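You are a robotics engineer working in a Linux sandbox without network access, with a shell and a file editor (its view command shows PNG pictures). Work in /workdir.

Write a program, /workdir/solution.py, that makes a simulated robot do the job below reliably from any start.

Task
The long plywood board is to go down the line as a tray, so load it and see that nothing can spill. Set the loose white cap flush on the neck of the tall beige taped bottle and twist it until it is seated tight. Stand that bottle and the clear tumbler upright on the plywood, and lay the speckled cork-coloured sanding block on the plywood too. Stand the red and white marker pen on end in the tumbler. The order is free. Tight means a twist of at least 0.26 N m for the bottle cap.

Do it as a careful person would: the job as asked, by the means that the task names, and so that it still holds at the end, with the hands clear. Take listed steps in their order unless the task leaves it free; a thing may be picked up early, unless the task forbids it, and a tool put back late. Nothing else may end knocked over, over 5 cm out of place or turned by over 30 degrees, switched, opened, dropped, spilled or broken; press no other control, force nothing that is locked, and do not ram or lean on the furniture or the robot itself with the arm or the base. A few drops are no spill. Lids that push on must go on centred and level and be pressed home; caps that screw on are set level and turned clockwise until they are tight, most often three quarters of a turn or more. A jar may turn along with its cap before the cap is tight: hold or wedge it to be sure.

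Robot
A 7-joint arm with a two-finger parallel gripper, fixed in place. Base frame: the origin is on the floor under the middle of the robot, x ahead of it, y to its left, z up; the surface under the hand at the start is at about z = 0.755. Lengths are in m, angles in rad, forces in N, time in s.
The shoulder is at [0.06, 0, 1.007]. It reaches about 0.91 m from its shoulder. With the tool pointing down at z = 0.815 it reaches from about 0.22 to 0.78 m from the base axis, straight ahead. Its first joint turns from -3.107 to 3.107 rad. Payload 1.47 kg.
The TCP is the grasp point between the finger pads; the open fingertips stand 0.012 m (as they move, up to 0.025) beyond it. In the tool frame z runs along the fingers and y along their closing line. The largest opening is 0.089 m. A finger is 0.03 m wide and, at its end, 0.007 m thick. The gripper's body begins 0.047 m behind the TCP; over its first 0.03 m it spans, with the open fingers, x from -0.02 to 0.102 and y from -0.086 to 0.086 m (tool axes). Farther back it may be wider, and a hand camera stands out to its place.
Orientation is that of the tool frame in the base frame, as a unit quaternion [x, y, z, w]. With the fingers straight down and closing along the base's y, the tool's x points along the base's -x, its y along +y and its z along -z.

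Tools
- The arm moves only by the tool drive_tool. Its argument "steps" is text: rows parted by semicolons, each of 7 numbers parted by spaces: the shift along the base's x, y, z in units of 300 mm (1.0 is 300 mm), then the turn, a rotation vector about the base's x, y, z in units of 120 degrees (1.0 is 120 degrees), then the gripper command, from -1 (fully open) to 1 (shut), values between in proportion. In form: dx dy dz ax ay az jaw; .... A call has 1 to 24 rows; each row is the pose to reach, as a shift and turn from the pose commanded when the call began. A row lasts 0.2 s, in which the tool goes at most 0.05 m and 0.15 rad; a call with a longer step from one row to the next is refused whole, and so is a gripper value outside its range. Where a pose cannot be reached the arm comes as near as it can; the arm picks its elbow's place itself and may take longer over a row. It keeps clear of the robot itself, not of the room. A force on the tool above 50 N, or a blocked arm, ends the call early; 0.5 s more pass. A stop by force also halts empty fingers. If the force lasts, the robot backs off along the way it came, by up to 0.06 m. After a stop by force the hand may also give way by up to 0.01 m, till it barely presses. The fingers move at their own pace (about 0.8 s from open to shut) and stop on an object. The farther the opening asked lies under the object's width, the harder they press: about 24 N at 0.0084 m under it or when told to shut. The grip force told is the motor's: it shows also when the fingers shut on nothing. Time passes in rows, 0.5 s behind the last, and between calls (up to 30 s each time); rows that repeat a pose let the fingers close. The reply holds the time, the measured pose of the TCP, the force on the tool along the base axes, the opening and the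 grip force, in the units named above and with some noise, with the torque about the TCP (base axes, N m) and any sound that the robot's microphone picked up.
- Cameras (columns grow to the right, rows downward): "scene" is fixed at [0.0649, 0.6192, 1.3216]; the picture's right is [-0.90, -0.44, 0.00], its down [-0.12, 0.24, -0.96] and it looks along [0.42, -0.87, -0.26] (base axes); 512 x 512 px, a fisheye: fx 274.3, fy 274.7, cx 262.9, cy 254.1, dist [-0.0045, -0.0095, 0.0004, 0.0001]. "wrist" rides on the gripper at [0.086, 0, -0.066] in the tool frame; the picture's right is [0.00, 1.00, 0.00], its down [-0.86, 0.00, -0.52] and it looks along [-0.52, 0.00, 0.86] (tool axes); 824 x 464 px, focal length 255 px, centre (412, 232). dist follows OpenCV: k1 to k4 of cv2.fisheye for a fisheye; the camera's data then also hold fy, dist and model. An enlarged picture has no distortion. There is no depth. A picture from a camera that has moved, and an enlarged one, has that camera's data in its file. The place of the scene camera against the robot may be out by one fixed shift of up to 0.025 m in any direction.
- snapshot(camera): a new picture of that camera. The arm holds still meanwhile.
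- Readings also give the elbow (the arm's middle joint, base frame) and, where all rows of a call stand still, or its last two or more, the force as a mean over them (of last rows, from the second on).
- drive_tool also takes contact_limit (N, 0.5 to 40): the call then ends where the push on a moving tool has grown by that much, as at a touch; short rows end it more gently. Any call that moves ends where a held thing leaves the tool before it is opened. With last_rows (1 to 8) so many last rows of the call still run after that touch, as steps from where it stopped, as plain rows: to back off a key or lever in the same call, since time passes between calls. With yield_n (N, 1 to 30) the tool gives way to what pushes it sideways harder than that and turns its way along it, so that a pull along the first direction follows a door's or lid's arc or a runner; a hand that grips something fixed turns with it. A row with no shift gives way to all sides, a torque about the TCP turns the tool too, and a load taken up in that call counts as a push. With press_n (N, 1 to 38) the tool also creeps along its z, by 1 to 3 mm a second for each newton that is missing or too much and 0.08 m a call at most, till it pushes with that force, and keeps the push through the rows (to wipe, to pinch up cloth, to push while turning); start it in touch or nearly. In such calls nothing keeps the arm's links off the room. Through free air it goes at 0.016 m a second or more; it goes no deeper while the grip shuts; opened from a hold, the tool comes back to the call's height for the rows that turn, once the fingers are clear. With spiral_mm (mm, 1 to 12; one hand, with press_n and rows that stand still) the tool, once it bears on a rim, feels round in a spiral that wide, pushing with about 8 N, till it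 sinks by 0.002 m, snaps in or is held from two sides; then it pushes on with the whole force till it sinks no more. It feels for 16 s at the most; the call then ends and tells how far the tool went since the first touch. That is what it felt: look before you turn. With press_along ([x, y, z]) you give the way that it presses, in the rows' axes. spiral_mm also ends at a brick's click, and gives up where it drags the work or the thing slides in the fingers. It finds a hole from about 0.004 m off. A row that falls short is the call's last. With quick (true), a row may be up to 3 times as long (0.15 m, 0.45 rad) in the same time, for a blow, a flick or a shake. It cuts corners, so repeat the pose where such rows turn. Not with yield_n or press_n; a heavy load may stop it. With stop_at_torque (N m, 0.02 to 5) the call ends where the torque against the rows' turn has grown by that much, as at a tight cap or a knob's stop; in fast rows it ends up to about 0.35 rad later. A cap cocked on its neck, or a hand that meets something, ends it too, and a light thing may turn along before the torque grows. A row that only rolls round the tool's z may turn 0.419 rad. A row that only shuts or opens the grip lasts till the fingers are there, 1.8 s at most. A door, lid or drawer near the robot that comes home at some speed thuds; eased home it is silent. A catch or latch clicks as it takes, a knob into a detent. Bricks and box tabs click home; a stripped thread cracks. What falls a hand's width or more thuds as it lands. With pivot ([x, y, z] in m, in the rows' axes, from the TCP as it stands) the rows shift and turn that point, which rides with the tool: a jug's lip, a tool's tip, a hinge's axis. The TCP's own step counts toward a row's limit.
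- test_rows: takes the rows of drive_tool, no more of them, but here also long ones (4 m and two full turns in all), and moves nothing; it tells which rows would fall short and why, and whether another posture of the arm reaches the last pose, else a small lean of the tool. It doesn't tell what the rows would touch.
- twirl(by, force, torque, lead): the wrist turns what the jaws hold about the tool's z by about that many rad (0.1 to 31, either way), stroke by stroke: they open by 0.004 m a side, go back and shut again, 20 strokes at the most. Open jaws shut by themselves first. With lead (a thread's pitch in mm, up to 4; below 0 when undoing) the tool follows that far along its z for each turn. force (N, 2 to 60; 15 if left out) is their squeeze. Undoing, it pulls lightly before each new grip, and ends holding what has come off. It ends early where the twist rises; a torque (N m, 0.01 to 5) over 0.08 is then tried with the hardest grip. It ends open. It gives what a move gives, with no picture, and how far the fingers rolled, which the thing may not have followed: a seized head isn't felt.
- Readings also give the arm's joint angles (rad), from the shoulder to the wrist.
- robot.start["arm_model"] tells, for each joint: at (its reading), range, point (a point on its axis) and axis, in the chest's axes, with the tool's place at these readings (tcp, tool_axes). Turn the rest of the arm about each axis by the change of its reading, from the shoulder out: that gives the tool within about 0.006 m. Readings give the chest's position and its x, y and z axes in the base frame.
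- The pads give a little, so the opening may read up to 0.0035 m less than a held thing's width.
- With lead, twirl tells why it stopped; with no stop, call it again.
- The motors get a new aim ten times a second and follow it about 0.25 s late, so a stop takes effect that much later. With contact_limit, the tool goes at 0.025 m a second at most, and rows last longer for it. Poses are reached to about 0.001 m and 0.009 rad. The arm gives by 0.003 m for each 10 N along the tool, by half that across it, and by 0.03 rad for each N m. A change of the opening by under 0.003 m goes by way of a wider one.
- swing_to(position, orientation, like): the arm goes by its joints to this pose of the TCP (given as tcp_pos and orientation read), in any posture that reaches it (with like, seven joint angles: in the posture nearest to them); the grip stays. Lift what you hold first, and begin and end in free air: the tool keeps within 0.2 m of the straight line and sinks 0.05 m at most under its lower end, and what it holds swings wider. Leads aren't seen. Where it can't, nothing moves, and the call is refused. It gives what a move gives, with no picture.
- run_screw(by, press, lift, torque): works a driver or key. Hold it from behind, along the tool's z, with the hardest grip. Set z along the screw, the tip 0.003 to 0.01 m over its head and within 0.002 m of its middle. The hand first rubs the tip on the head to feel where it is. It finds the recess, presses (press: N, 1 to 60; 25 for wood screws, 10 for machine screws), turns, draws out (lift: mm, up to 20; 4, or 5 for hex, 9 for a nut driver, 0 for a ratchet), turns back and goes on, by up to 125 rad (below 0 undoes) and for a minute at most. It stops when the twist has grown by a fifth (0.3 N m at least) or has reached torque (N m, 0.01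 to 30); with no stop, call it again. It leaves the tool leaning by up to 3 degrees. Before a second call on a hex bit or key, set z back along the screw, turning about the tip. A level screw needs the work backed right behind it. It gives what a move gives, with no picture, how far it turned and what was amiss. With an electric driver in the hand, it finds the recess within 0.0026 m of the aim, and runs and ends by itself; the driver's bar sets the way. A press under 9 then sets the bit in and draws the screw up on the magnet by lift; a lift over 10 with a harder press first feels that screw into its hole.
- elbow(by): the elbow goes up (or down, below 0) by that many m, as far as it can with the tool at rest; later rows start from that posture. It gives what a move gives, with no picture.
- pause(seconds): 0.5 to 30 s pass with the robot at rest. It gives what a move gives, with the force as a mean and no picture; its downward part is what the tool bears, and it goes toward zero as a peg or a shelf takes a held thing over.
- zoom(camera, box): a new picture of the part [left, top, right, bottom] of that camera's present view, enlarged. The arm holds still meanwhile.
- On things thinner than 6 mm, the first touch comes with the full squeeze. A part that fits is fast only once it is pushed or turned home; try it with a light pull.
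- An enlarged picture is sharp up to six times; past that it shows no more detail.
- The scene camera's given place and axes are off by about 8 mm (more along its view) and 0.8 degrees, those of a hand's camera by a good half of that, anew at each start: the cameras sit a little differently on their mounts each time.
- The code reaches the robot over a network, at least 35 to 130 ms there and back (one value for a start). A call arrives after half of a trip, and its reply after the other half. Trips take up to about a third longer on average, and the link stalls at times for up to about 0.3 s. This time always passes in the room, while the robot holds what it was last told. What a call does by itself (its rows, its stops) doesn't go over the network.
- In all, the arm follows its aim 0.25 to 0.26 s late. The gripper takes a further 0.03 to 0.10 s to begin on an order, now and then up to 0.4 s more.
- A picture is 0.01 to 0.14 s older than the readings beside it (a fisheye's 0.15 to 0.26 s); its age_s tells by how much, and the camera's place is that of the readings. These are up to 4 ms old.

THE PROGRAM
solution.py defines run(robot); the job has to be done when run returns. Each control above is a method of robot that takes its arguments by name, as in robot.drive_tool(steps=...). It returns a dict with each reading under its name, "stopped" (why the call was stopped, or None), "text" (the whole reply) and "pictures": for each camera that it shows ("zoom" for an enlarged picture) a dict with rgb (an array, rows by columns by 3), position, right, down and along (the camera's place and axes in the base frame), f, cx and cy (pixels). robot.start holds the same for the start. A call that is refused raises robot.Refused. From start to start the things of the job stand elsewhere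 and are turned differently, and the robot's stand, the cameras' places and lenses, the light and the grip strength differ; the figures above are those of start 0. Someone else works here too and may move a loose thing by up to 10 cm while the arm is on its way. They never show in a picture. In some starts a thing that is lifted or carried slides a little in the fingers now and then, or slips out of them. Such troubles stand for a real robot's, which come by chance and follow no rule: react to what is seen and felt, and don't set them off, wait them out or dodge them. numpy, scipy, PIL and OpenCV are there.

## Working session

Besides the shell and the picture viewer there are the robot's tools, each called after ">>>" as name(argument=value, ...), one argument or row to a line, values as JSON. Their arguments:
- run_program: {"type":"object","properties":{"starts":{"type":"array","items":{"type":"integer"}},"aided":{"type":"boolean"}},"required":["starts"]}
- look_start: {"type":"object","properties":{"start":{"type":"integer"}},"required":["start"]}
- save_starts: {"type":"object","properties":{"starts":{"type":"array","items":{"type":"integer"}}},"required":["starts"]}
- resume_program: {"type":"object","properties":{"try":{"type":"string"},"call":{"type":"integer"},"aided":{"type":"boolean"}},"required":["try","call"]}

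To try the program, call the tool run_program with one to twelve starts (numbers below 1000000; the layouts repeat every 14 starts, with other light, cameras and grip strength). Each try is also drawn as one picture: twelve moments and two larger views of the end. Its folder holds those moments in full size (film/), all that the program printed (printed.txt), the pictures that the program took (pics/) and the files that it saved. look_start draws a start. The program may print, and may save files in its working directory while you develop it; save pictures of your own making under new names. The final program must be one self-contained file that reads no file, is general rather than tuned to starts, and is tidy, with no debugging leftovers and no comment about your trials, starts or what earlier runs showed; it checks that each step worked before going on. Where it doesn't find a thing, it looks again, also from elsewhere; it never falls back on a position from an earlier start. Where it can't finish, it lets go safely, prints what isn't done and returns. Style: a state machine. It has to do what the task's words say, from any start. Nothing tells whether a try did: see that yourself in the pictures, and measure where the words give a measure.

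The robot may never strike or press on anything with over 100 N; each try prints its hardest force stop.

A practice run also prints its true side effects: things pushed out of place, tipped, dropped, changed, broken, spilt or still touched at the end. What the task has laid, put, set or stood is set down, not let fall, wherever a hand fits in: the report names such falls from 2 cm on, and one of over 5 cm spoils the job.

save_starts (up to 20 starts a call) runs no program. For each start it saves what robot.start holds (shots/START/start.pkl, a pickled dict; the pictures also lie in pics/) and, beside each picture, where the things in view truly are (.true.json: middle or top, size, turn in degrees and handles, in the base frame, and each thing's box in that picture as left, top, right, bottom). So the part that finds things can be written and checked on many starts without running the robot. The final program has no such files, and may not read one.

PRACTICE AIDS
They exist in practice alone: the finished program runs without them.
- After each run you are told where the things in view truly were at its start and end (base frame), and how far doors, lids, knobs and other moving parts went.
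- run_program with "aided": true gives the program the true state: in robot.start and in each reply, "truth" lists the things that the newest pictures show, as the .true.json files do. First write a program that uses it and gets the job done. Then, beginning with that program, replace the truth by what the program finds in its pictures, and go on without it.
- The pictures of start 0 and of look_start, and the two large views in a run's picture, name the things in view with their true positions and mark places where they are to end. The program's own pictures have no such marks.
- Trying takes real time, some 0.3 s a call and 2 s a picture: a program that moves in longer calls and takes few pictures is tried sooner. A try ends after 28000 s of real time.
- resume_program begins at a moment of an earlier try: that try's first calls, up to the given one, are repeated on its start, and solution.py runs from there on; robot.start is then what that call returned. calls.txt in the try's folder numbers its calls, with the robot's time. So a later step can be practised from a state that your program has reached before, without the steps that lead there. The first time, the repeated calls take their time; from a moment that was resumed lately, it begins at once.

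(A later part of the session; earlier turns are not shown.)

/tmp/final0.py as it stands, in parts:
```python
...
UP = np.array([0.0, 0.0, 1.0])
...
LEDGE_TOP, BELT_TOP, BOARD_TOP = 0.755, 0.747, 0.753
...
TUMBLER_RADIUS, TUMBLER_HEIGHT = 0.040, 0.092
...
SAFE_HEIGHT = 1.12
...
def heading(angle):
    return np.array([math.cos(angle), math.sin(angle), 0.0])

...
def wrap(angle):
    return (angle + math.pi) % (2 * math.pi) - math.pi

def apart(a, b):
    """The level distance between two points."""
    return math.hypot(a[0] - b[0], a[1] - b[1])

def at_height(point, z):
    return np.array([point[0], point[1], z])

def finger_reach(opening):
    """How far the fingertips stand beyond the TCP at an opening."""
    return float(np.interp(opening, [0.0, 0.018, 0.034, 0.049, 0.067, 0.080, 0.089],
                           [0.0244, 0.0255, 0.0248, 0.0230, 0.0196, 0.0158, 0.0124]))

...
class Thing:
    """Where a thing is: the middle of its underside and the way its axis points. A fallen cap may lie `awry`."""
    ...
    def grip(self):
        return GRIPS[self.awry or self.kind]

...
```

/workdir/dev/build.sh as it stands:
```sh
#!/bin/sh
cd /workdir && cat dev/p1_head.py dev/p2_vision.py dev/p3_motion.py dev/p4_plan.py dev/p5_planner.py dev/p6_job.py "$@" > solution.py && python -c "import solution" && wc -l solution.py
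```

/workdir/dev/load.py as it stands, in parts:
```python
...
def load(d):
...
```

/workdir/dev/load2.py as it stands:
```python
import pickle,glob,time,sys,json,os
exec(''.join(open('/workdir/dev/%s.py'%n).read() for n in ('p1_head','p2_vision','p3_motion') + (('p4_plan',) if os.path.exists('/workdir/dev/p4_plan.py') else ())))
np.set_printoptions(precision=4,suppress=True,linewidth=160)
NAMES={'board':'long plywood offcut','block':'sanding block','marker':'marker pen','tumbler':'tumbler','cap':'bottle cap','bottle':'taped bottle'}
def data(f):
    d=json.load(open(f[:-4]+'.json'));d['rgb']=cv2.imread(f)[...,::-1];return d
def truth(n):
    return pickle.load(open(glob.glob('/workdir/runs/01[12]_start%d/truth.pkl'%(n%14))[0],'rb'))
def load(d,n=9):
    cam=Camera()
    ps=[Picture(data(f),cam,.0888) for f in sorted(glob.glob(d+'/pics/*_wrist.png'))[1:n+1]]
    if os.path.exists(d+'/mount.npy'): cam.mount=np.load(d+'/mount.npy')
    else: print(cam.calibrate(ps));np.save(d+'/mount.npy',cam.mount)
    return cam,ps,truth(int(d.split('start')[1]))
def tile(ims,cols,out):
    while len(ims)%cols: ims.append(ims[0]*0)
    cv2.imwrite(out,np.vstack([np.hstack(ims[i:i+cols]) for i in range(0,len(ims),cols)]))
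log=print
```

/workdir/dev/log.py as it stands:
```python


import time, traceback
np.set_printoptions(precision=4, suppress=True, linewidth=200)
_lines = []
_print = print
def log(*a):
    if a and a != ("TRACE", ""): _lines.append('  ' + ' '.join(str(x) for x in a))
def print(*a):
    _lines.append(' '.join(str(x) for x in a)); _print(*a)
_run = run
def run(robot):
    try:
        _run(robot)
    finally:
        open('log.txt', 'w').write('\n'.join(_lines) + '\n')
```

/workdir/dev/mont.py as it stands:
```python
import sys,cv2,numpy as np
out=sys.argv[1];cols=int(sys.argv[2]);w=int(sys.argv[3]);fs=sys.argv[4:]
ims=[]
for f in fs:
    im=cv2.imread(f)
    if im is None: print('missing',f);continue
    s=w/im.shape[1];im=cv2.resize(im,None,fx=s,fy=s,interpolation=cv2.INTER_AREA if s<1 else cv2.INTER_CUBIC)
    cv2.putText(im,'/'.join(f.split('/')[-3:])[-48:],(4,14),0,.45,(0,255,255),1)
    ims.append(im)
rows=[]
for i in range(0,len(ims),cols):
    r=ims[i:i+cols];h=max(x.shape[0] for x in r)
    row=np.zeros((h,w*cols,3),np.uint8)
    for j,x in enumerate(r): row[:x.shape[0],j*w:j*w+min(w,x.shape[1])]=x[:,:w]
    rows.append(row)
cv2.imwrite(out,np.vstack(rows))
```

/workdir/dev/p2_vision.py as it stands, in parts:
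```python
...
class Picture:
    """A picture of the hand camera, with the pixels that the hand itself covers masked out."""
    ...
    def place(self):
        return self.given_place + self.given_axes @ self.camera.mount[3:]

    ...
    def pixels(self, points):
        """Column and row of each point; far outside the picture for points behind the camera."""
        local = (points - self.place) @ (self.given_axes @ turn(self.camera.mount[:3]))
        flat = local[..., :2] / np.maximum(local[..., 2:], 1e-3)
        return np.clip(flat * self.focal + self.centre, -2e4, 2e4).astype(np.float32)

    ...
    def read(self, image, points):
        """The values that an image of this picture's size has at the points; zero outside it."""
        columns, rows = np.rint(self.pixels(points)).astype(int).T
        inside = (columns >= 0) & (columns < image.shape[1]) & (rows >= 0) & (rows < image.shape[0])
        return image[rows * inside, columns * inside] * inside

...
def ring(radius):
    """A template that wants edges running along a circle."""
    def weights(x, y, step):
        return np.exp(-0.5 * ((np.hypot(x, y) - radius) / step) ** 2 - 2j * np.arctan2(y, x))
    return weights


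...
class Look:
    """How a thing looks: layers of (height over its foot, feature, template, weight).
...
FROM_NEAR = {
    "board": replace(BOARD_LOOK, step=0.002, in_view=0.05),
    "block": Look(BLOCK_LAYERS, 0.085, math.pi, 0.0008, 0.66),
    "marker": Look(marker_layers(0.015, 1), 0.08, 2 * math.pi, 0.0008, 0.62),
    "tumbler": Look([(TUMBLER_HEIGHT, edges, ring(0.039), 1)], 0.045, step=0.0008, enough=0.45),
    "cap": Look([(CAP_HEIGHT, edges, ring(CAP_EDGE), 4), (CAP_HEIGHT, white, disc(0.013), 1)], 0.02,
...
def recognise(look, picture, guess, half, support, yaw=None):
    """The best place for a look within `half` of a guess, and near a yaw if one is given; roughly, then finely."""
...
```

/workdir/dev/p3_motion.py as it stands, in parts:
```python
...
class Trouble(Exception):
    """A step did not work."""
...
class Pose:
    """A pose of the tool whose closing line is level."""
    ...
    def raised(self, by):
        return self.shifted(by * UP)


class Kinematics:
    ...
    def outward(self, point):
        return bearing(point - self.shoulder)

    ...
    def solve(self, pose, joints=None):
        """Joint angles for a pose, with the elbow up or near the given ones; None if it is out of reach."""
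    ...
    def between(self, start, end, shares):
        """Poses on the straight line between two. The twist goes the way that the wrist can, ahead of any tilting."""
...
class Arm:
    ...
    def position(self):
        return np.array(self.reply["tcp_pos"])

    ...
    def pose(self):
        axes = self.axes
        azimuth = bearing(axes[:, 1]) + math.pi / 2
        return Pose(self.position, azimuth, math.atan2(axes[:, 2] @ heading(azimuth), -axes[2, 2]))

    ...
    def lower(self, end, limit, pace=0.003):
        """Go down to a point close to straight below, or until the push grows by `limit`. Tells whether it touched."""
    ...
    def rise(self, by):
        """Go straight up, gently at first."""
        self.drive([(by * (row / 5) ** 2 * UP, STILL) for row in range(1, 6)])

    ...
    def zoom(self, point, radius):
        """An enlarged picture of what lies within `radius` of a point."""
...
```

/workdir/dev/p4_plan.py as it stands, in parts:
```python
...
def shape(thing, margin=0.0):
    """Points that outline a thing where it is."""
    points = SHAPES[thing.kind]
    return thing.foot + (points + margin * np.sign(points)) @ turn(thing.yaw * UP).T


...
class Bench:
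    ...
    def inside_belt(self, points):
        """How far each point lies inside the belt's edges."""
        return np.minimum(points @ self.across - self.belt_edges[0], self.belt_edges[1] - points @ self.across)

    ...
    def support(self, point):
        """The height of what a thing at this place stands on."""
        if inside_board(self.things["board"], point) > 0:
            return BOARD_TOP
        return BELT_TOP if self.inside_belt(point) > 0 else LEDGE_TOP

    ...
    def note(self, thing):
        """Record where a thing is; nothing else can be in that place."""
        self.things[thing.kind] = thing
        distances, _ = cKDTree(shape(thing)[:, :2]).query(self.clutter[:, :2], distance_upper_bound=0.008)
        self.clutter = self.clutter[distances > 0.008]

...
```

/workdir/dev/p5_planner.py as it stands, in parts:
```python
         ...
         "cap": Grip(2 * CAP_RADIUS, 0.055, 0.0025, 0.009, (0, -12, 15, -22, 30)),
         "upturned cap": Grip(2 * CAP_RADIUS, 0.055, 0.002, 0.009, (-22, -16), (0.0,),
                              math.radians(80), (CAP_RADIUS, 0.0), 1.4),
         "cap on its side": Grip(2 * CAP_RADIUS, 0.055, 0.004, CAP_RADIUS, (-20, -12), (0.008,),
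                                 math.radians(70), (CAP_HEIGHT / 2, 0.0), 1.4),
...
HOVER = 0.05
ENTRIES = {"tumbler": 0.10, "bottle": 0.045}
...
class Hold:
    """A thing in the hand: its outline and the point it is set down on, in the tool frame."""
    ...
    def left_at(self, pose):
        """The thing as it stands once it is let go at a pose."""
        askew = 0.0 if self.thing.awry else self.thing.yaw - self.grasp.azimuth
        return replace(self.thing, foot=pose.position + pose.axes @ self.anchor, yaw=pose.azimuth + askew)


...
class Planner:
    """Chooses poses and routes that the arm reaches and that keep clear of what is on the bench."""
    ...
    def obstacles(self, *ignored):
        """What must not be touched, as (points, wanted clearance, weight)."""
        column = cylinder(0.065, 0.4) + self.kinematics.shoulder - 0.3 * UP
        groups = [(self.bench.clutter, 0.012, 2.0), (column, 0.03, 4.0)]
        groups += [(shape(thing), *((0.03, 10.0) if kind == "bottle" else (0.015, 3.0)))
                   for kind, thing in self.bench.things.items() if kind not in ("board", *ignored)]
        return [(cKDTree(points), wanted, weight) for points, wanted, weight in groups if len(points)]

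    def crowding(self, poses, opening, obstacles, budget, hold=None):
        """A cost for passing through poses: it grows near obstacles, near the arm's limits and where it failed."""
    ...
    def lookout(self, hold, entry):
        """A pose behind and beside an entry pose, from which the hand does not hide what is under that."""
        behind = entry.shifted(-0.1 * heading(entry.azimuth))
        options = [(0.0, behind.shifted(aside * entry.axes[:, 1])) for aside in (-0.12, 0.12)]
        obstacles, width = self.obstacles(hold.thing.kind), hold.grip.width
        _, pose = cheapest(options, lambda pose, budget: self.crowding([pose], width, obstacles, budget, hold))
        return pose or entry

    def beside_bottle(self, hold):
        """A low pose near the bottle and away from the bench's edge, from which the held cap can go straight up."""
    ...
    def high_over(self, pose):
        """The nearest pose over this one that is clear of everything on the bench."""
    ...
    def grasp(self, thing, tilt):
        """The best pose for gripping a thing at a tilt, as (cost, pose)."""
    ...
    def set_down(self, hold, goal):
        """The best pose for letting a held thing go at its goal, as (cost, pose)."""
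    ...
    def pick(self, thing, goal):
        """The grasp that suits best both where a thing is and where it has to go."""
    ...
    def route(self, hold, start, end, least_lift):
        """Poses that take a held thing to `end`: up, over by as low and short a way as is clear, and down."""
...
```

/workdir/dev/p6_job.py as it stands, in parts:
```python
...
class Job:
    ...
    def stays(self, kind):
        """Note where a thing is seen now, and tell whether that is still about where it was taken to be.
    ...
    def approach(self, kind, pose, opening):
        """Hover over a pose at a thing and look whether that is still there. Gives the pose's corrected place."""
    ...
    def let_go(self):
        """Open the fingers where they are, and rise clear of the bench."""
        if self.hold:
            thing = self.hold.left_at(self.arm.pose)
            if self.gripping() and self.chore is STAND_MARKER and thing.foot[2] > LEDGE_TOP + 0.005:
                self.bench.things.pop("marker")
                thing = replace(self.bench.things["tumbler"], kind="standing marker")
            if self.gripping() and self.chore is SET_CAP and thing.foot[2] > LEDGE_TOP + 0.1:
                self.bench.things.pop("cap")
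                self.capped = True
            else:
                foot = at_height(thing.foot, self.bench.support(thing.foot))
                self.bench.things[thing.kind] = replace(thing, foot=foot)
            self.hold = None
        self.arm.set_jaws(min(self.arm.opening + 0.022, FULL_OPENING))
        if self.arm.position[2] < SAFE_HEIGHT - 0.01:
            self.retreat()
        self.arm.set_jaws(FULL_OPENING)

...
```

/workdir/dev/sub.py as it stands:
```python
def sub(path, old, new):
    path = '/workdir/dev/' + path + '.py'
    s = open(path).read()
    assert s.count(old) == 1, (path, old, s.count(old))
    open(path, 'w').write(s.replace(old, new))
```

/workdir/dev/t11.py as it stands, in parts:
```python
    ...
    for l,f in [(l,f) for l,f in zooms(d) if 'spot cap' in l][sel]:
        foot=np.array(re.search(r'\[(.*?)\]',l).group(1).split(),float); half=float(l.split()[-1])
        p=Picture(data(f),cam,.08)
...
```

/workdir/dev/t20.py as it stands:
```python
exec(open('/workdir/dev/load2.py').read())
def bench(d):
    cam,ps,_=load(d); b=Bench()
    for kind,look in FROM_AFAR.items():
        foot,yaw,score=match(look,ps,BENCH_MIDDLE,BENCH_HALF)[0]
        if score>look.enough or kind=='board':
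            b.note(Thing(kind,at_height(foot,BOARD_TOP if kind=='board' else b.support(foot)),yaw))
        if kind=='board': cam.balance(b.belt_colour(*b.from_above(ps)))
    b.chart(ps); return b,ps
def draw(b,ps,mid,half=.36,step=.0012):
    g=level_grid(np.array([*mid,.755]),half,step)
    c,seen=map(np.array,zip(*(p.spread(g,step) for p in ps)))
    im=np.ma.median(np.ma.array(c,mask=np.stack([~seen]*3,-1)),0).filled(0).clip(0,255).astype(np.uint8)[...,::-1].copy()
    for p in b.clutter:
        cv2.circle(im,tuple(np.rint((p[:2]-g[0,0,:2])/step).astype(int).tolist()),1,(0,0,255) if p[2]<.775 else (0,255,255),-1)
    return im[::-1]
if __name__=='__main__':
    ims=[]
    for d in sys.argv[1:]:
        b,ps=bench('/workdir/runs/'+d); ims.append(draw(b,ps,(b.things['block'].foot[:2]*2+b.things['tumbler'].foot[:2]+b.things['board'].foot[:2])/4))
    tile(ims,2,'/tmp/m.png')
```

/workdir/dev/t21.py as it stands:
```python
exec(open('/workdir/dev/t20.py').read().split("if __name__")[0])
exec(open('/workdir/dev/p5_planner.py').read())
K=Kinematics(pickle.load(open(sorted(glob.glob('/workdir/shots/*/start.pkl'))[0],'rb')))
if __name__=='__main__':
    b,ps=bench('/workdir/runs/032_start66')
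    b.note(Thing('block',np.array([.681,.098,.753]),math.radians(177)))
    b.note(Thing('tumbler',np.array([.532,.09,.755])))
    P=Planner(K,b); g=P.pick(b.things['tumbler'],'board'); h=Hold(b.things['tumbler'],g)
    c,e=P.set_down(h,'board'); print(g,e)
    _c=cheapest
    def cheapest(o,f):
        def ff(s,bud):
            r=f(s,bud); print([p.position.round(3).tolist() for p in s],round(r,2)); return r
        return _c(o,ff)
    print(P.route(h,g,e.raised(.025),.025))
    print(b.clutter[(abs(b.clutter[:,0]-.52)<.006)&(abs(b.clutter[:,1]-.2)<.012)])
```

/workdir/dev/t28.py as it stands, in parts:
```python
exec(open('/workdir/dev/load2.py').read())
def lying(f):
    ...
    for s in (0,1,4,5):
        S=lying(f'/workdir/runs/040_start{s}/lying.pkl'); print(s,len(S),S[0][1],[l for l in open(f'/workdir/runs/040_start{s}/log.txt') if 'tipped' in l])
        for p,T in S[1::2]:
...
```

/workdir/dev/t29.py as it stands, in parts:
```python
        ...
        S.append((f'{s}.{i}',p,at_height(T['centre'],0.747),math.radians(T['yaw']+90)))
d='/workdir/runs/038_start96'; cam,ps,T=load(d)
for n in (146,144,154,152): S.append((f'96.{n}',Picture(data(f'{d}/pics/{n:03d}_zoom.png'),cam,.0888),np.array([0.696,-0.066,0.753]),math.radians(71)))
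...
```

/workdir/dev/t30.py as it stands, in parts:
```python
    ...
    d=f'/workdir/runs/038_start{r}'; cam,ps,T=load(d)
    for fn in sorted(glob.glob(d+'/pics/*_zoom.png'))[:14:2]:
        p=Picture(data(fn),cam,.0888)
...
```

```bash
cd /workdir && python - <<'E'
import json,glob
for s in (98,107):
  n=0
  for f in sorted(glob.glob(f'/workdir/runs/041_start{s}/pics/*zoom.json')):
    d=json.load(open(f))
    if d['position'][2]<1.05 and n<12: n+=1; print(s,f[-13:-10], [round(x,3) for x in d['position']], end=' | ')
  print()
E
```

```text
98 045 [0.136, 0.507, 0.94] | 98 075 [0.16, 0.605, 0.911] | 98 085 [0.565, 0.632, 0.894] | 98 114 [0.315, 0.196, 0.978] | 98 118 [0.317, 0.196, 0.928] | 98 125 [0.655, 0.557, 0.964] | 98 150 [0.048, 0.739, 0.882] | 98 180 [0.234, 0.717, 0.876] | 98 182 [0.234, 0.717, 0.876] | 98 184 [0.234, 0.717, 0.876] | 98 209 [0.233, 0.718, 0.879] | 98 211 [0.233, 0.718, 0.879] | 
107 046 [0.168, 0.528, 0.894] | 107 055 [0.436, 0.669, 0.869] | 107 085 [0.441, 0.247, 0.94] | 107 089 [0.44, 0.246, 0.89] | 107 091 [0.44, 0.246, 0.89] | 107 093 [0.44, 0.246, 0.89] | 107 114 [0.453, 0.215, 0.94] | 107 118 [0.453, 0.215, 0.89] | 107 120 [0.453, 0.215, 0.89] | 107 122 [0.453, 0.215, 0.89] | 107 143 [0.416, 0.273, 0.939] | 107 146 [0.417, 0.271, 0.891] | 
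```

```bash
cd /workdir && python dev/mont.py /tmp/m.png 3 600 $(ls runs/041_start98/pics/17*zoom.png | tail -1) runs/041_start98/pics/180_zoom.png runs/041_start107/pics/{085,089,118,146}_zoom.png
```

```text
(no output)
```

View /tmp/m.png

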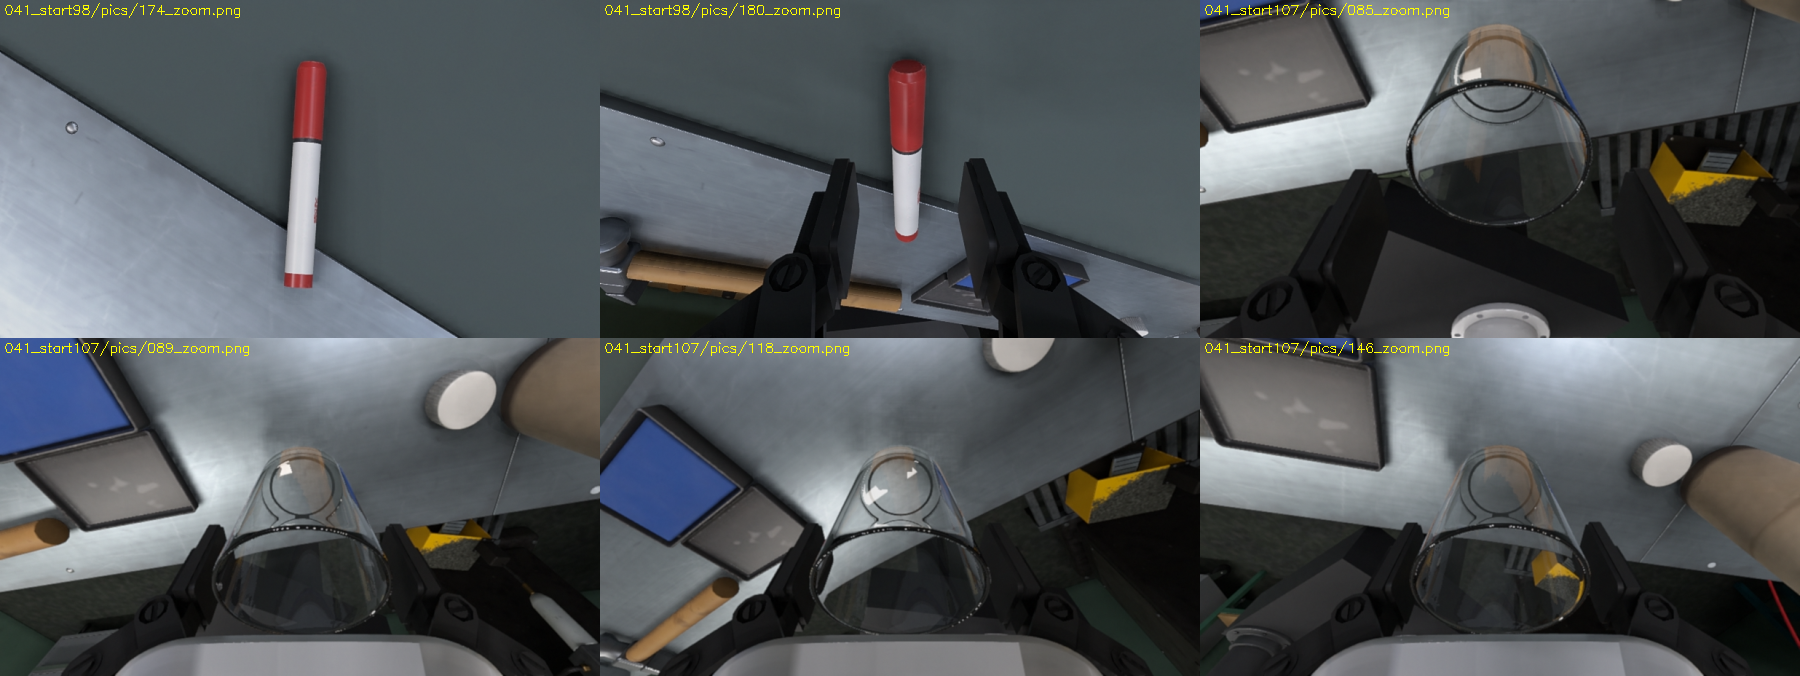

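```bash
cd /workdir && cat > dev/t31.py <<'E'
exec(open('/workdir/dev/load2.py').read())
import re
A=FROM_NEAR['tumbler']; B=replace(A,layers=[(TUMBLER_HEIGHT, edges, ring(0.039), 2), (0.003, edges, ring(0.027), 1)])
C=replace(A,layers=[(TUMBLER_HEIGHT, edges, ring(0.039), 2), (0.002, edges, ring(0.0262), 1)])
for d in ['041_start107','038_start93','041_start103','041_start99','041_start100','041_start105']:
    d='/workdir/runs/'+d; cam,ps,T=load(d); log=lambda *a:0
    L=[l for l in open(d+'/log.txt') if 'spot tumbler' in l]
    feet=[np.array([float(x) for x in re.search(r'\[(.*?)\]',l).group(1).split()]) for l in (L[0],L[-1])]
    n=0
    for fn in sorted(glob.glob(d+'/pics/*_zoom.png')):
        p=Picture(data(fn),cam,.0888)
        for foot in feet:
            if np.abs(p.pixels(foot+0.092*UP)-np.array(p.rgb.shape[1::-1])/2).max()>200 or np.linalg.norm(p.place-foot)>0.55 or n>=7: continue
            r=[recognise(K,p,foot,0.012,lambda f:foot[2]) for K in (A,B,C)]
            if r[0][2]<0.3: continue
            n+=1
            print(d[-3:],fn[-12:-9],round(p.place[2],2),[(round(float(s),2),round(1000*apart(f,foot),1)) for f,_,s in r])
d='/workdir/runs/041_start107'; cam,ps,T=load(d)
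p=Picture(data(d+'/pics/148_zoom.png'),cam,.0888); print([round(float(recognise(K,p,np.array([0.3584,0.3079,0.755]),0.012,lambda f:.755)[2]),2) for K in (A,B,C)])
d='/workdir/runs/038_start96'; cam,ps,T=load(d)
p=Picture(data(d+'/pics/186_zoom.png'),cam,.0888); print([round(float(recognise(K,p,np.array([0.3225,-0.3661,0.755]),0.012,lambda f:.755)[2]),2) for K in (A,B,C)])
E
python dev/t31.py | grep -v True
```

```text
107 079 1.24 [(0.92, 0.2), (0.92, 0.1), (0.92, 0.1)]
107 085 0.95 [(0.64, 1.1), (0.64, 1.2), (0.64, 1.2)]
107 089 0.9 [(0.38, 2.5), (0.48, 0.1), (0.48, 1.6)]
107 091 0.9 [(0.39, 1.5), (0.47, 0.1), (0.47, 1.7)]
107 093 0.9 [(0.38, 2.2), (0.47, 0.1), (0.47, 1.8)]
107 108 1.24 [(0.93, 0.2), (0.92, 0.2), (0.92, 0.2)]
107 114 0.95 [(0.77, 1.1), (0.74, 1.2), (0.74, 1.2)]
t93 078 1.22 [(0.92, 0.1), (0.92, 0.1), (0.91, 0.1)]
t93 084 0.94 [(0.62, 0.5), (0.63, 0.7), (0.62, 0.6)]
t93 088 0.89 [(0.5, 3.0), (0.56, 0.5), (0.56, 0.4)]
t93 107 1.22 [(0.93, 0.2), (0.92, 0.2), (0.92, 0.3)]
t93 109 1.22 [(0.78, 0.6), (0.82, 0.3), (0.82, 0.2)]
t93 112 1.22 [(0.92, 0.4), (0.91, 0.3), (0.91, 0.4)]
t93 132 1.08 [(0.84, 1.6), (0.8, 0.7), (0.79, 0.6)]
103 081 1.23 [(0.94, 0.1), (0.94, 0.1), (0.93, 0.0)]
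103 087 0.95 [(0.79, 1.1), (0.74, 0.5), (0.74, 0.7)]
103 091 0.9 [(0.71, 1.5), (0.74, 0.5), (0.74, 0.9)]
103 109 1.23 [(0.92, 0.2), (0.92, 0.2), (0.92, 0.2)]
103 111 1.23 [(0.77, 0.3), (0.8, 0.2), (0.8, 0.1)]
103 114 1.23 [(0.92, 0.2), (0.91, 0.3), (0.92, 0.2)]
103 134 1.09 [(0.85, 1.6), (0.82, 1.2), (0.82, 0.1)]
t99 078 1.23 [(0.92, 0.1), (0.92, 0.1), (0.91, 0.1)]
t99 084 0.95 [(0.82, 2.3), (0.74, 2.1), (0.72, 1.5)]
t99 088 0.9 [(0.58, 0.9), (0.62, 1.0), (0.63, 1.0)]
t99 106 1.23 [(0.91, 0.3), (0.91, 0.3), (0.91, 0.3)]
t99 108 1.23 [(0.81, 0.3), (0.82, 0.3), (0.82, 0.2)]
t99 111 1.23 [(0.9, 0.1), (0.9, 0.1), (0.9, 0.1)]
t99 131 1.09 [(0.8, 2.1), (0.77, 1.2), (0.73, 0.3)]
100 103 1.23 [(0.93, 0.1), (0.93, 0.1), (0.92, 0.1)]
100 110 0.99 [(0.84, 1.7), (0.85, 1.3), (0.86, 1.5)]
100 113 0.94 [(0.84, 1.5), (0.85, 1.3), (0.86, 1.6)]
100 120 0.97 [(0.37, 2.6), (0.25, 2.8), (0.25, 2.7)]
100 130 1.23 [(0.89, 0.2), (0.89, 0.2), (0.9, 0.2)]
100 133 1.23 [(0.73, 0.7), (0.78, 0.8), (0.78, 0.5)]
100 136 1.23 [(0.9, 0.3), (0.9, 0.3), (0.9, 0.3)]
105 112 1.22 [(0.9, 0.1), (0.91, 0.1), (0.9, 0.1)]
105 118 0.98 [(0.9, 0.9), (0.9, 0.8), (0.89, 1.0)]
105 122 0.93 [(0.88, 0.9), (0.89, 1.0), (0.88, 0.9)]
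105 130 0.97 [(0.35, 11.7), (0.28, 12.1), (0.26, 12.1)]
105 140 1.22 [(0.91, 0.3), (0.91, 0.3), (0.91, 0.3)]
105 142 1.22 [(0.8, 0.5), (0.81, 0.4), (0.81, 0.4)]
105 146 1.22 [(0.92, 0.2), (0.92, 0.2), (0.92, 0.2)]
[0.54, 0.29, 0.29]
[0.66, 0.67, 0.63]
```

```bash
cd /workdir && cat > /tmp/ed.py <<'E'
import sys,re; sys.path.insert(0,'dev')
from sub import sub
sub('p2_vision','''BOARD_LOOK = Look(''','''TUMBLER_LAYERS = [(TUMBLER_HEIGHT, edges, ring(0.039), 2), (0.003, edges, ring(0.027), 1)]
BOARD_LOOK = Look(''')
sub('p2_vision','''Look([(TUMBLER_HEIGHT, edges, ring(0.039), 2), (0.003, edges, ring(0.027), 1)], 0.05, enough=0.15)''','''Look(TUMBLER_LAYERS, 0.05, enough=0.15)''')
sub('p2_vision','''Look([(TUMBLER_HEIGHT, edges, ring(0.039), 1)], 0.045, step=0.0008, enough=0.45)''','''Look(TUMBLER_LAYERS, 0.045, step=0.0008, enough=0.43)''')
sub('p5_planner','''        for shift in (0.0, -0.03, 0.03, -0.06, 0.06, -0.1, 0.1, -0.15, -0.2, -0.25):
            high = replace(pose, position=at_height(pose.position, SAFE_HEIGHT) + shift * outward)
''','''        changes = itertools.product((0.0, -0.03, 0.03, -0.06, 0.06, -0.1, 0.1, -0.15, -0.2, -0.25), (0.0, 0.4, -0.4))
        for shift, tilting in sorted(changes, key=lambda change: abs(change[0]) + 0.3 * abs(change[1])):
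            high = Pose(at_height(pose.position, SAFE_HEIGHT) + shift * outward, pose.azimuth, pose.tilt + tilting)
''')
sub('p6_job','ATTEMPTS = 8','ATTEMPTS = 12')
sub('p6_job','''        self.twists = [0.0]
''','''        self.twists, self.alarms = [0.0], []
''')
sub('p6_job','''        if not self.stays(kind):
            raise Trouble(f"the {kind} has been moved")
        return pose''','''        self.verify(kind)
        return pose''')
sub('p6_job','''        if self.arm.lower(self.approach(kind, grasp, grip.opening), 4.0, 0.004):
            raise Trouble(f"the hand touched something on its way to the {kind}")
        if not FROM_NEAR[kind].period and grasp.tilt >= 0 and not self.stays(kind):
            raise Trouble(f"the {kind} has been moved")
''','''        if self.arm.lower(self.approach(kind, grasp, grip.opening), 4.0, 0.004):
            if self.arm.position[2] - finger_reach(grip.opening) > LEDGE_TOP + 0.005:
                raise Trouble(f"the hand touched something on its way to the {kind}")
            log("touched the bench", self.arm.position)
            self.arm.rise(finger_reach(grip.width) - finger_reach(grip.opening) + 0.0005)
        if not FROM_NEAR[kind].period and grasp.tilt >= 0:
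            self.verify(kind)
''')
sub('p6_job','''"""Come down around a thing, look again if it is round, and shut the fingers. A failed grasp is remembered."""''',
 '''"""Come down around a thing, look again if it is round, and shut the fingers. A failed grasp is remembered.

        Beside a thing that lies at the belt's edge, the fingertips may meet the ledge; they grip just above it then.
        """''')
sub('p6_job','''    def marker_has_swung(self):''','''    def verify(self, kind):
        """Make sure from near that a thing is in its place, unless looks from overhead have twice belied an alarm."""
        foot = self.bench.things[kind].foot
        if sum(apart(foot, alarm) < 0.005 for alarm in self.alarms) < 2:
            self.alarms.append(foot)
            if not self.stays(kind):
                raise Trouble(f"the {kind} is not where it was")
            self.alarms.pop()

    def marker_has_swung(self):''')
E
python /tmp/ed.py && dev/build.sh dev/log.py; sed -n 1,25p dev/t24.py
```

```text
1600 solution.py
exec(open('/workdir/dev/t21.py').read().split("\nif __name__")[0])
for d in ['033_start76','031_start55','032_start64','032_start63','031_start53','031_start56']:
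    b,ps=bench('/workdir/runs/'+d); P=Planner(K,b)
    for kind in ('block','tumbler'):
        g=P.pick(b.things[kind],'board'); h=Hold(b.things[kind],g); b.things[kind]=h.left_at(P.set_down(h,'board')[1])
    out=[]
    for i in range(5):
        g=P.pick(b.things['marker'],'tumbler'); c=P.crowding([g,g.raised(HOVER)],.042,P.obstacles('marker'),99) 
        f=P.failed; P.failed=[]; c0=P.crowding([g,g.raised(HOVER)],.042,P.obstacles('marker'),99); P.failed=f; f.append(g)
        out.append('tw%.0f t%.0f s%.0f c%.2f |'%(math.degrees(K.twist(g)),math.degrees(g.tilt),1000*apart(g.position,b.things['marker'].foot),c0))
    print(d,*out)
```

```bash
cd /workdir && sed -n 1,30p dev/t21.py | cut -c1-220; nproc
```

```text
exec(open('/workdir/dev/t20.py').read().split("if __name__")[0])
exec(open('/workdir/dev/p5_planner.py').read())
K=Kinematics(pickle.load(open(sorted(glob.glob('/workdir/shots/*/start.pkl'))[0],'rb')))
if __name__=='__main__':
    b,ps=bench('/workdir/runs/032_start66')
    b.note(Thing('block',np.array([.681,.098,.753]),math.radians(177)))
    b.note(Thing('tumbler',np.array([.532,.09,.755])))
    P=Planner(K,b); g=P.pick(b.things['tumbler'],'board'); h=Hold(b.things['tumbler'],g)
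    c,e=P.set_down(h,'board'); print(g,e)
    _c=cheapest
    def cheapest(o,f):
        def ff(s,bud):
            r=f(s,bud); print([p.position.round(3).tolist() for p in s],round(r,2)); return r
        return _c(o,ff)
    print(P.route(h,g,e.raised(.025),.025))
    print(b.clutter[(abs(b.clutter[:,0]-.52)<.006)&(abs(b.clutter[:,1]-.2)<.012)])
2
```

```bash
cd /workdir && cat dev/t20.py | head -20 | cut -c1-200; cat > dev/t32.py <<'E'
# Monte Carlo: plan picks for things dropped along their routes
exec(open('/workdir/dev/t21.py').read().split("\nif __name__")[0])
log=lambda *a:0
kind=sys.argv[1]; N=int(sys.argv[2]); rng=np.random.default_rng(int(sys.argv[3]) if len(sys.argv)>3 else 0)
dirs=['041_start%d'%s for s in range(98,108)]+['038_start%d'%s for s in (94,95,96,97)]
def feasible(a,c):
    j=K.solve(a)
    for p in K.between(a,c,np.linspace(0,1,12)[1:]):
        j=K.solve(p,j) if j is not None else None
        if j is None: return False
    return True
stats=collections.Counter()
for d in dirs:
    f=f'/tmp/bench_{d}.pkl'
    if os.path.exists(f): b0=pickle.load(open(f,'rb'))
    else: b0,ps=bench('/workdir/runs/'+d); pickle.dump(b0,open(f,'wb'))
    P=Planner(K,b0); goal={'marker':'tumbler','cap':'bottle'}.get(kind,'board')
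    order=[('block','board'),('tumbler','board'),('marker',''),('bottle','belt'),('cap','')]
    for k,g_ in order:
        if k==kind and k!='bottle': break
        if k=='marker': b0.things.pop('marker'); b0.things['standing marker']=replace(b0.things['tumbler'],kind='standing marker'); continue
        if k=='cap': b0.things.pop('cap'); break
        g=P.pick(b0.things[k],g_); h=Hold(b0.things[k],g); b0.things[k]=h.left_at(P.set_down(h,g_)[1])
    start=b0.things[kind]; g=P.pick(start,goal); end=Hold(start,g).left_at(P.set_down(Hold(start,g),goal)[1])
    for i in range(N):
        b=copy.deepcopy(b0); P=Planner(K,b)
        for _ in range(100):
            s=rng.uniform(0,1); sd={'marker':0.04,'cap':0.04}.get(kind,0.01)
            foot=start.foot+s*(end.foot-start.foot)+rng.normal(0,sd,3)
            if i%4==0: foot=start.foot+rng.uniform(0.03,0.1)*heading(rng.uniform(0,7))
            t=Thing(kind,at_height(foot,b.support(foot)),rng.uniform(-math.pi,math.pi) if kind in('marker','cap') else start.yaw+s*wrap(end.yaw-start.yaw),rng.choice(['','upturned cap','cap on its side']) if kind=='cap' else '')
            if b.inside_belt(foot)>-0.16 and all(tree.query(shape(t))[0].min()>0.008 for tree,_,_ in P.obstacles(kind)): break
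        b.note(t); why='ok'; gl='belt' if t.awry else goal
        try:
            g=P.pick(t,gl); c=P.crowding([g,g.raised(HOVER)],t.grip.opening,P.obstacles(kind),99)
            hi=P.high_over(g); h=Hold(t,g); c2,e=P.set_down(h,gl); en=e.raised(ENTRIES.get(gl,t.grip.clearance))
            if not feasible(hi,g.raised(HOVER)): why='descent'
            if not feasible(e,P.high_over(e)): why='retreat'
            if gl=='tumbler': en=P.lookout(h,en)
            if gl=='bottle': en=P.beside_bottle(h)
            P.route(h,g,en,max(LEDGE_TOP+t.grip.clearance-t.foot[2],0))
            if c>1.5: why='crowded %.1f'%c
            elif why=='ok' and hi.tilt!=g.tilt: stats['tilted']+=1
        except Trouble as x: why=str(x)
        stats[why.split(' 1')[0][:7] if 'crowded' in why else why]+=1
        if why!='ok': print(d[-3:],why,t.awry,t.foot.round(2),'r %.2f'%apart(t.foot,K.shoulder),'tw %.0f'%math.degrees(wrap(t.yaw-K.outward(t.foot))),flush=True)
print(stats)
E
timeout 570 python dev/t32.py marker 12 | grep -v True
```

```text
exec(open('/workdir/dev/load2.py').read())
def bench(d):
    cam,ps,_=load(d); b=Bench()
    for kind,look in FROM_AFAR.items():
        foot,yaw,score=match(look,ps,BENCH_MIDDLE,BENCH_HALF)[0]
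        if score>look.enough or kind=='board':
            b.note(Thing(kind,at_height(foot,BOARD_TOP if kind=='board' else b.support(foot)),yaw))
        if kind=='board': cam.balance(b.belt_colour(*b.from_above(ps)))
    b.chart(ps); return b,ps
def draw(b,ps,mid,half=.36,step=.0012):
    g=level_grid(np.array([*mid,.755]),half,step)
    c,seen=map(np.array,zip(*(p.spread(g,step) for p in ps)))
    im=np.ma.median(np.ma.array(c,mask=np.stack([~seen]*3,-1)),0).filled(0).clip(0,255).astype(np.uint8)[...,::-1].copy()
    for p in b.clutter:
        cv2.circle(im,tuple(np.rint((p[:2]-g[0,0,:2])/step).astype(int).tolist()),1,(0,0,255) if p[2]<.775 else (0,255,255),-1)
    return im[::-1]
if __name__=='__main__':
    ims=[]
    for d in sys.argv[1:]:
        b,ps=bench('/workdir/runs/'+d); ims.append(draw(b,ps,(b.things['block'].foot[:2]*2+b.things['tumbler'].foot[:2]+b.things['board'].foot[:2])/4))
t98 crowded 2.5  [0.52 0.48 0.75] r 0.66 tw 85
t99 crowded 5.1  [0.27 0.61 0.75] r 0.65 tw -158
100 no way to grip the marker and reach its place  [0.2  0.68 0.75] r 0.70 tw 3
100 no way to grip the marker and reach its place  [0.19 0.75 0.75] r 0.76 tw 69
100 crowded 5.0  [0.41 0.65 0.75] r 0.74 tw 34
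107 crowded 1.5  [0.14 0.68 0.75] r 0.68 tw 143
107 crowded 5.2  [0.3  0.55 0.75] r 0.60 tw -1
t94 crowded 3.2  [0.55 0.63 0.76] r 0.80 tw -15
t94 no way to grip the marker and reach its place  [0.57 0.54 0.75] r 0.74 tw -178
t94 crowded 4.0  [0.52 0.47 0.76] r 0.66 tw -5
t94 no way to grip the marker and reach its place  [0.51 0.58 0.76] r 0.74 tw 81
t96 crowded 2.1  [0.35 0.36 0.76] r 0.46 tw 6
t96 crowded 3.2  [0.32 0.33 0.76] r 0.42 tw 50
t97 crowded 5.3  [0.07 0.51 0.76] r 0.51 tw -149
Counter({'ok': 154, 'crowded': 10, 'no way to grip the marker and reach its place': 4, 'tilted': 3})
```

```bash
cd /workdir && (timeout 570 python dev/t32.py cap 9 | grep -v True > /tmp/cap.txt &  (timeout 200 python dev/t32.py block 6; timeout 180 python dev/t32.py tumbler 5; timeout 180 python dev/t32.py bottle 4) | grep -v True; wait; cat /tmp/cap.txt)
```

```text
Counter({'ok': 84})
t98 crowded 9.0 cap on its side [0.59 0.28 0.75] r 0.60 tw -92
t99 crowded 13.5 cap on its side [0.56 0.23 0.76] r 0.55 tw 57
100 crowded 8.9 cap on its side [0.5  0.34 0.76] r 0.56 tw -34
101 crowded 3.1  [ 0.52 -0.3   0.76] r 0.54 tw 114
103 crowded 2.1  [ 0.43 -0.24  0.75] r 0.44 tw 104
104 crowded 17.1 cap on its side [0.5  0.24 0.75] r 0.50 tw 2
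105 crowded 5.1 cap on its side [ 0.27 -0.16  0.76] r 0.27 tw -139
106 crowded 4.7 upturned cap [0.55 0.16 0.76] r 0.51 tw -168
107 crowded 25.4 cap on its side [0.5  0.29 0.76] r 0.53 tw 96
107 crowded 1.6 cap on its side [0.52 0.2  0.76] r 0.51 tw 103
t96 crowded 3.6  [ 0.4  -0.27  0.76] r 0.44 tw 57
t96 crowded 6.8 cap on its side [ 0.32 -0.2   0.76] r 0.33 tw 168
t97 crowded 13.2  [0.57 0.15 0.75] r 0.54 tw 5
Counter({'ok': 113, 'crowded': 13})
```

```bash
cd /workdir && wc -l dev/p*.py solution.py && cat dev/final.sh dev/build.sh && ls | head -80
```

```text
   126 dev/p1_head.py
   345 dev/p2_vision.py
   241 dev/p3_motion.py
   131 dev/p4_plan.py
   277 dev/p5_planner.py
   464 dev/p6_job.py
    10 dev/pk.py
  1600 solution.py
  3194 total
#!/bin/sh
# final build: no log lines
cd /workdir && cat dev/p1_head.py dev/p2_vision.py dev/p3_motion.py dev/p4_plan.py dev/p5_planner.py dev/p6_job.py | grep -vE '^\s*log\(' | cat -s > /tmp/final0.py
python - <<'PY'
import re
s = ''.join(open('/workdir/dev/%s.py' % p).read() for p in 'p1_head p2_vision p3_motion p4_plan p5_planner p6_job'.split())
s = re.sub(r'(?m)^\s*?^ +log\(.*\n', lambda m: m.group(0)[:len(m.group(0)) - len(m.group(0).lstrip('\n'))], s)
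s = re.sub(r'\n{4,}', '\n\n\n', s)
open('/workdir/solution.py', 'w').write(s)
PY
python -c "import solution" && wc -l solution.py && awk 'length > 120 {print "long", FNR}' solution.py; grep -n "log(" solution.py | grep -v "np.log"; python -m pyflakes solution.py 2>/dev/null
#!/bin/sh
cd /workdir && cat dev/p1_head.py dev/p2_vision.py dev/p3_motion.py dev/p4_plan.py dev/p5_planner.py dev/p6_job.py "$@" > solution.py && python -c "import solution" && wc -l solution.py
dev
pics
runs
shots
solution.py
start0
```

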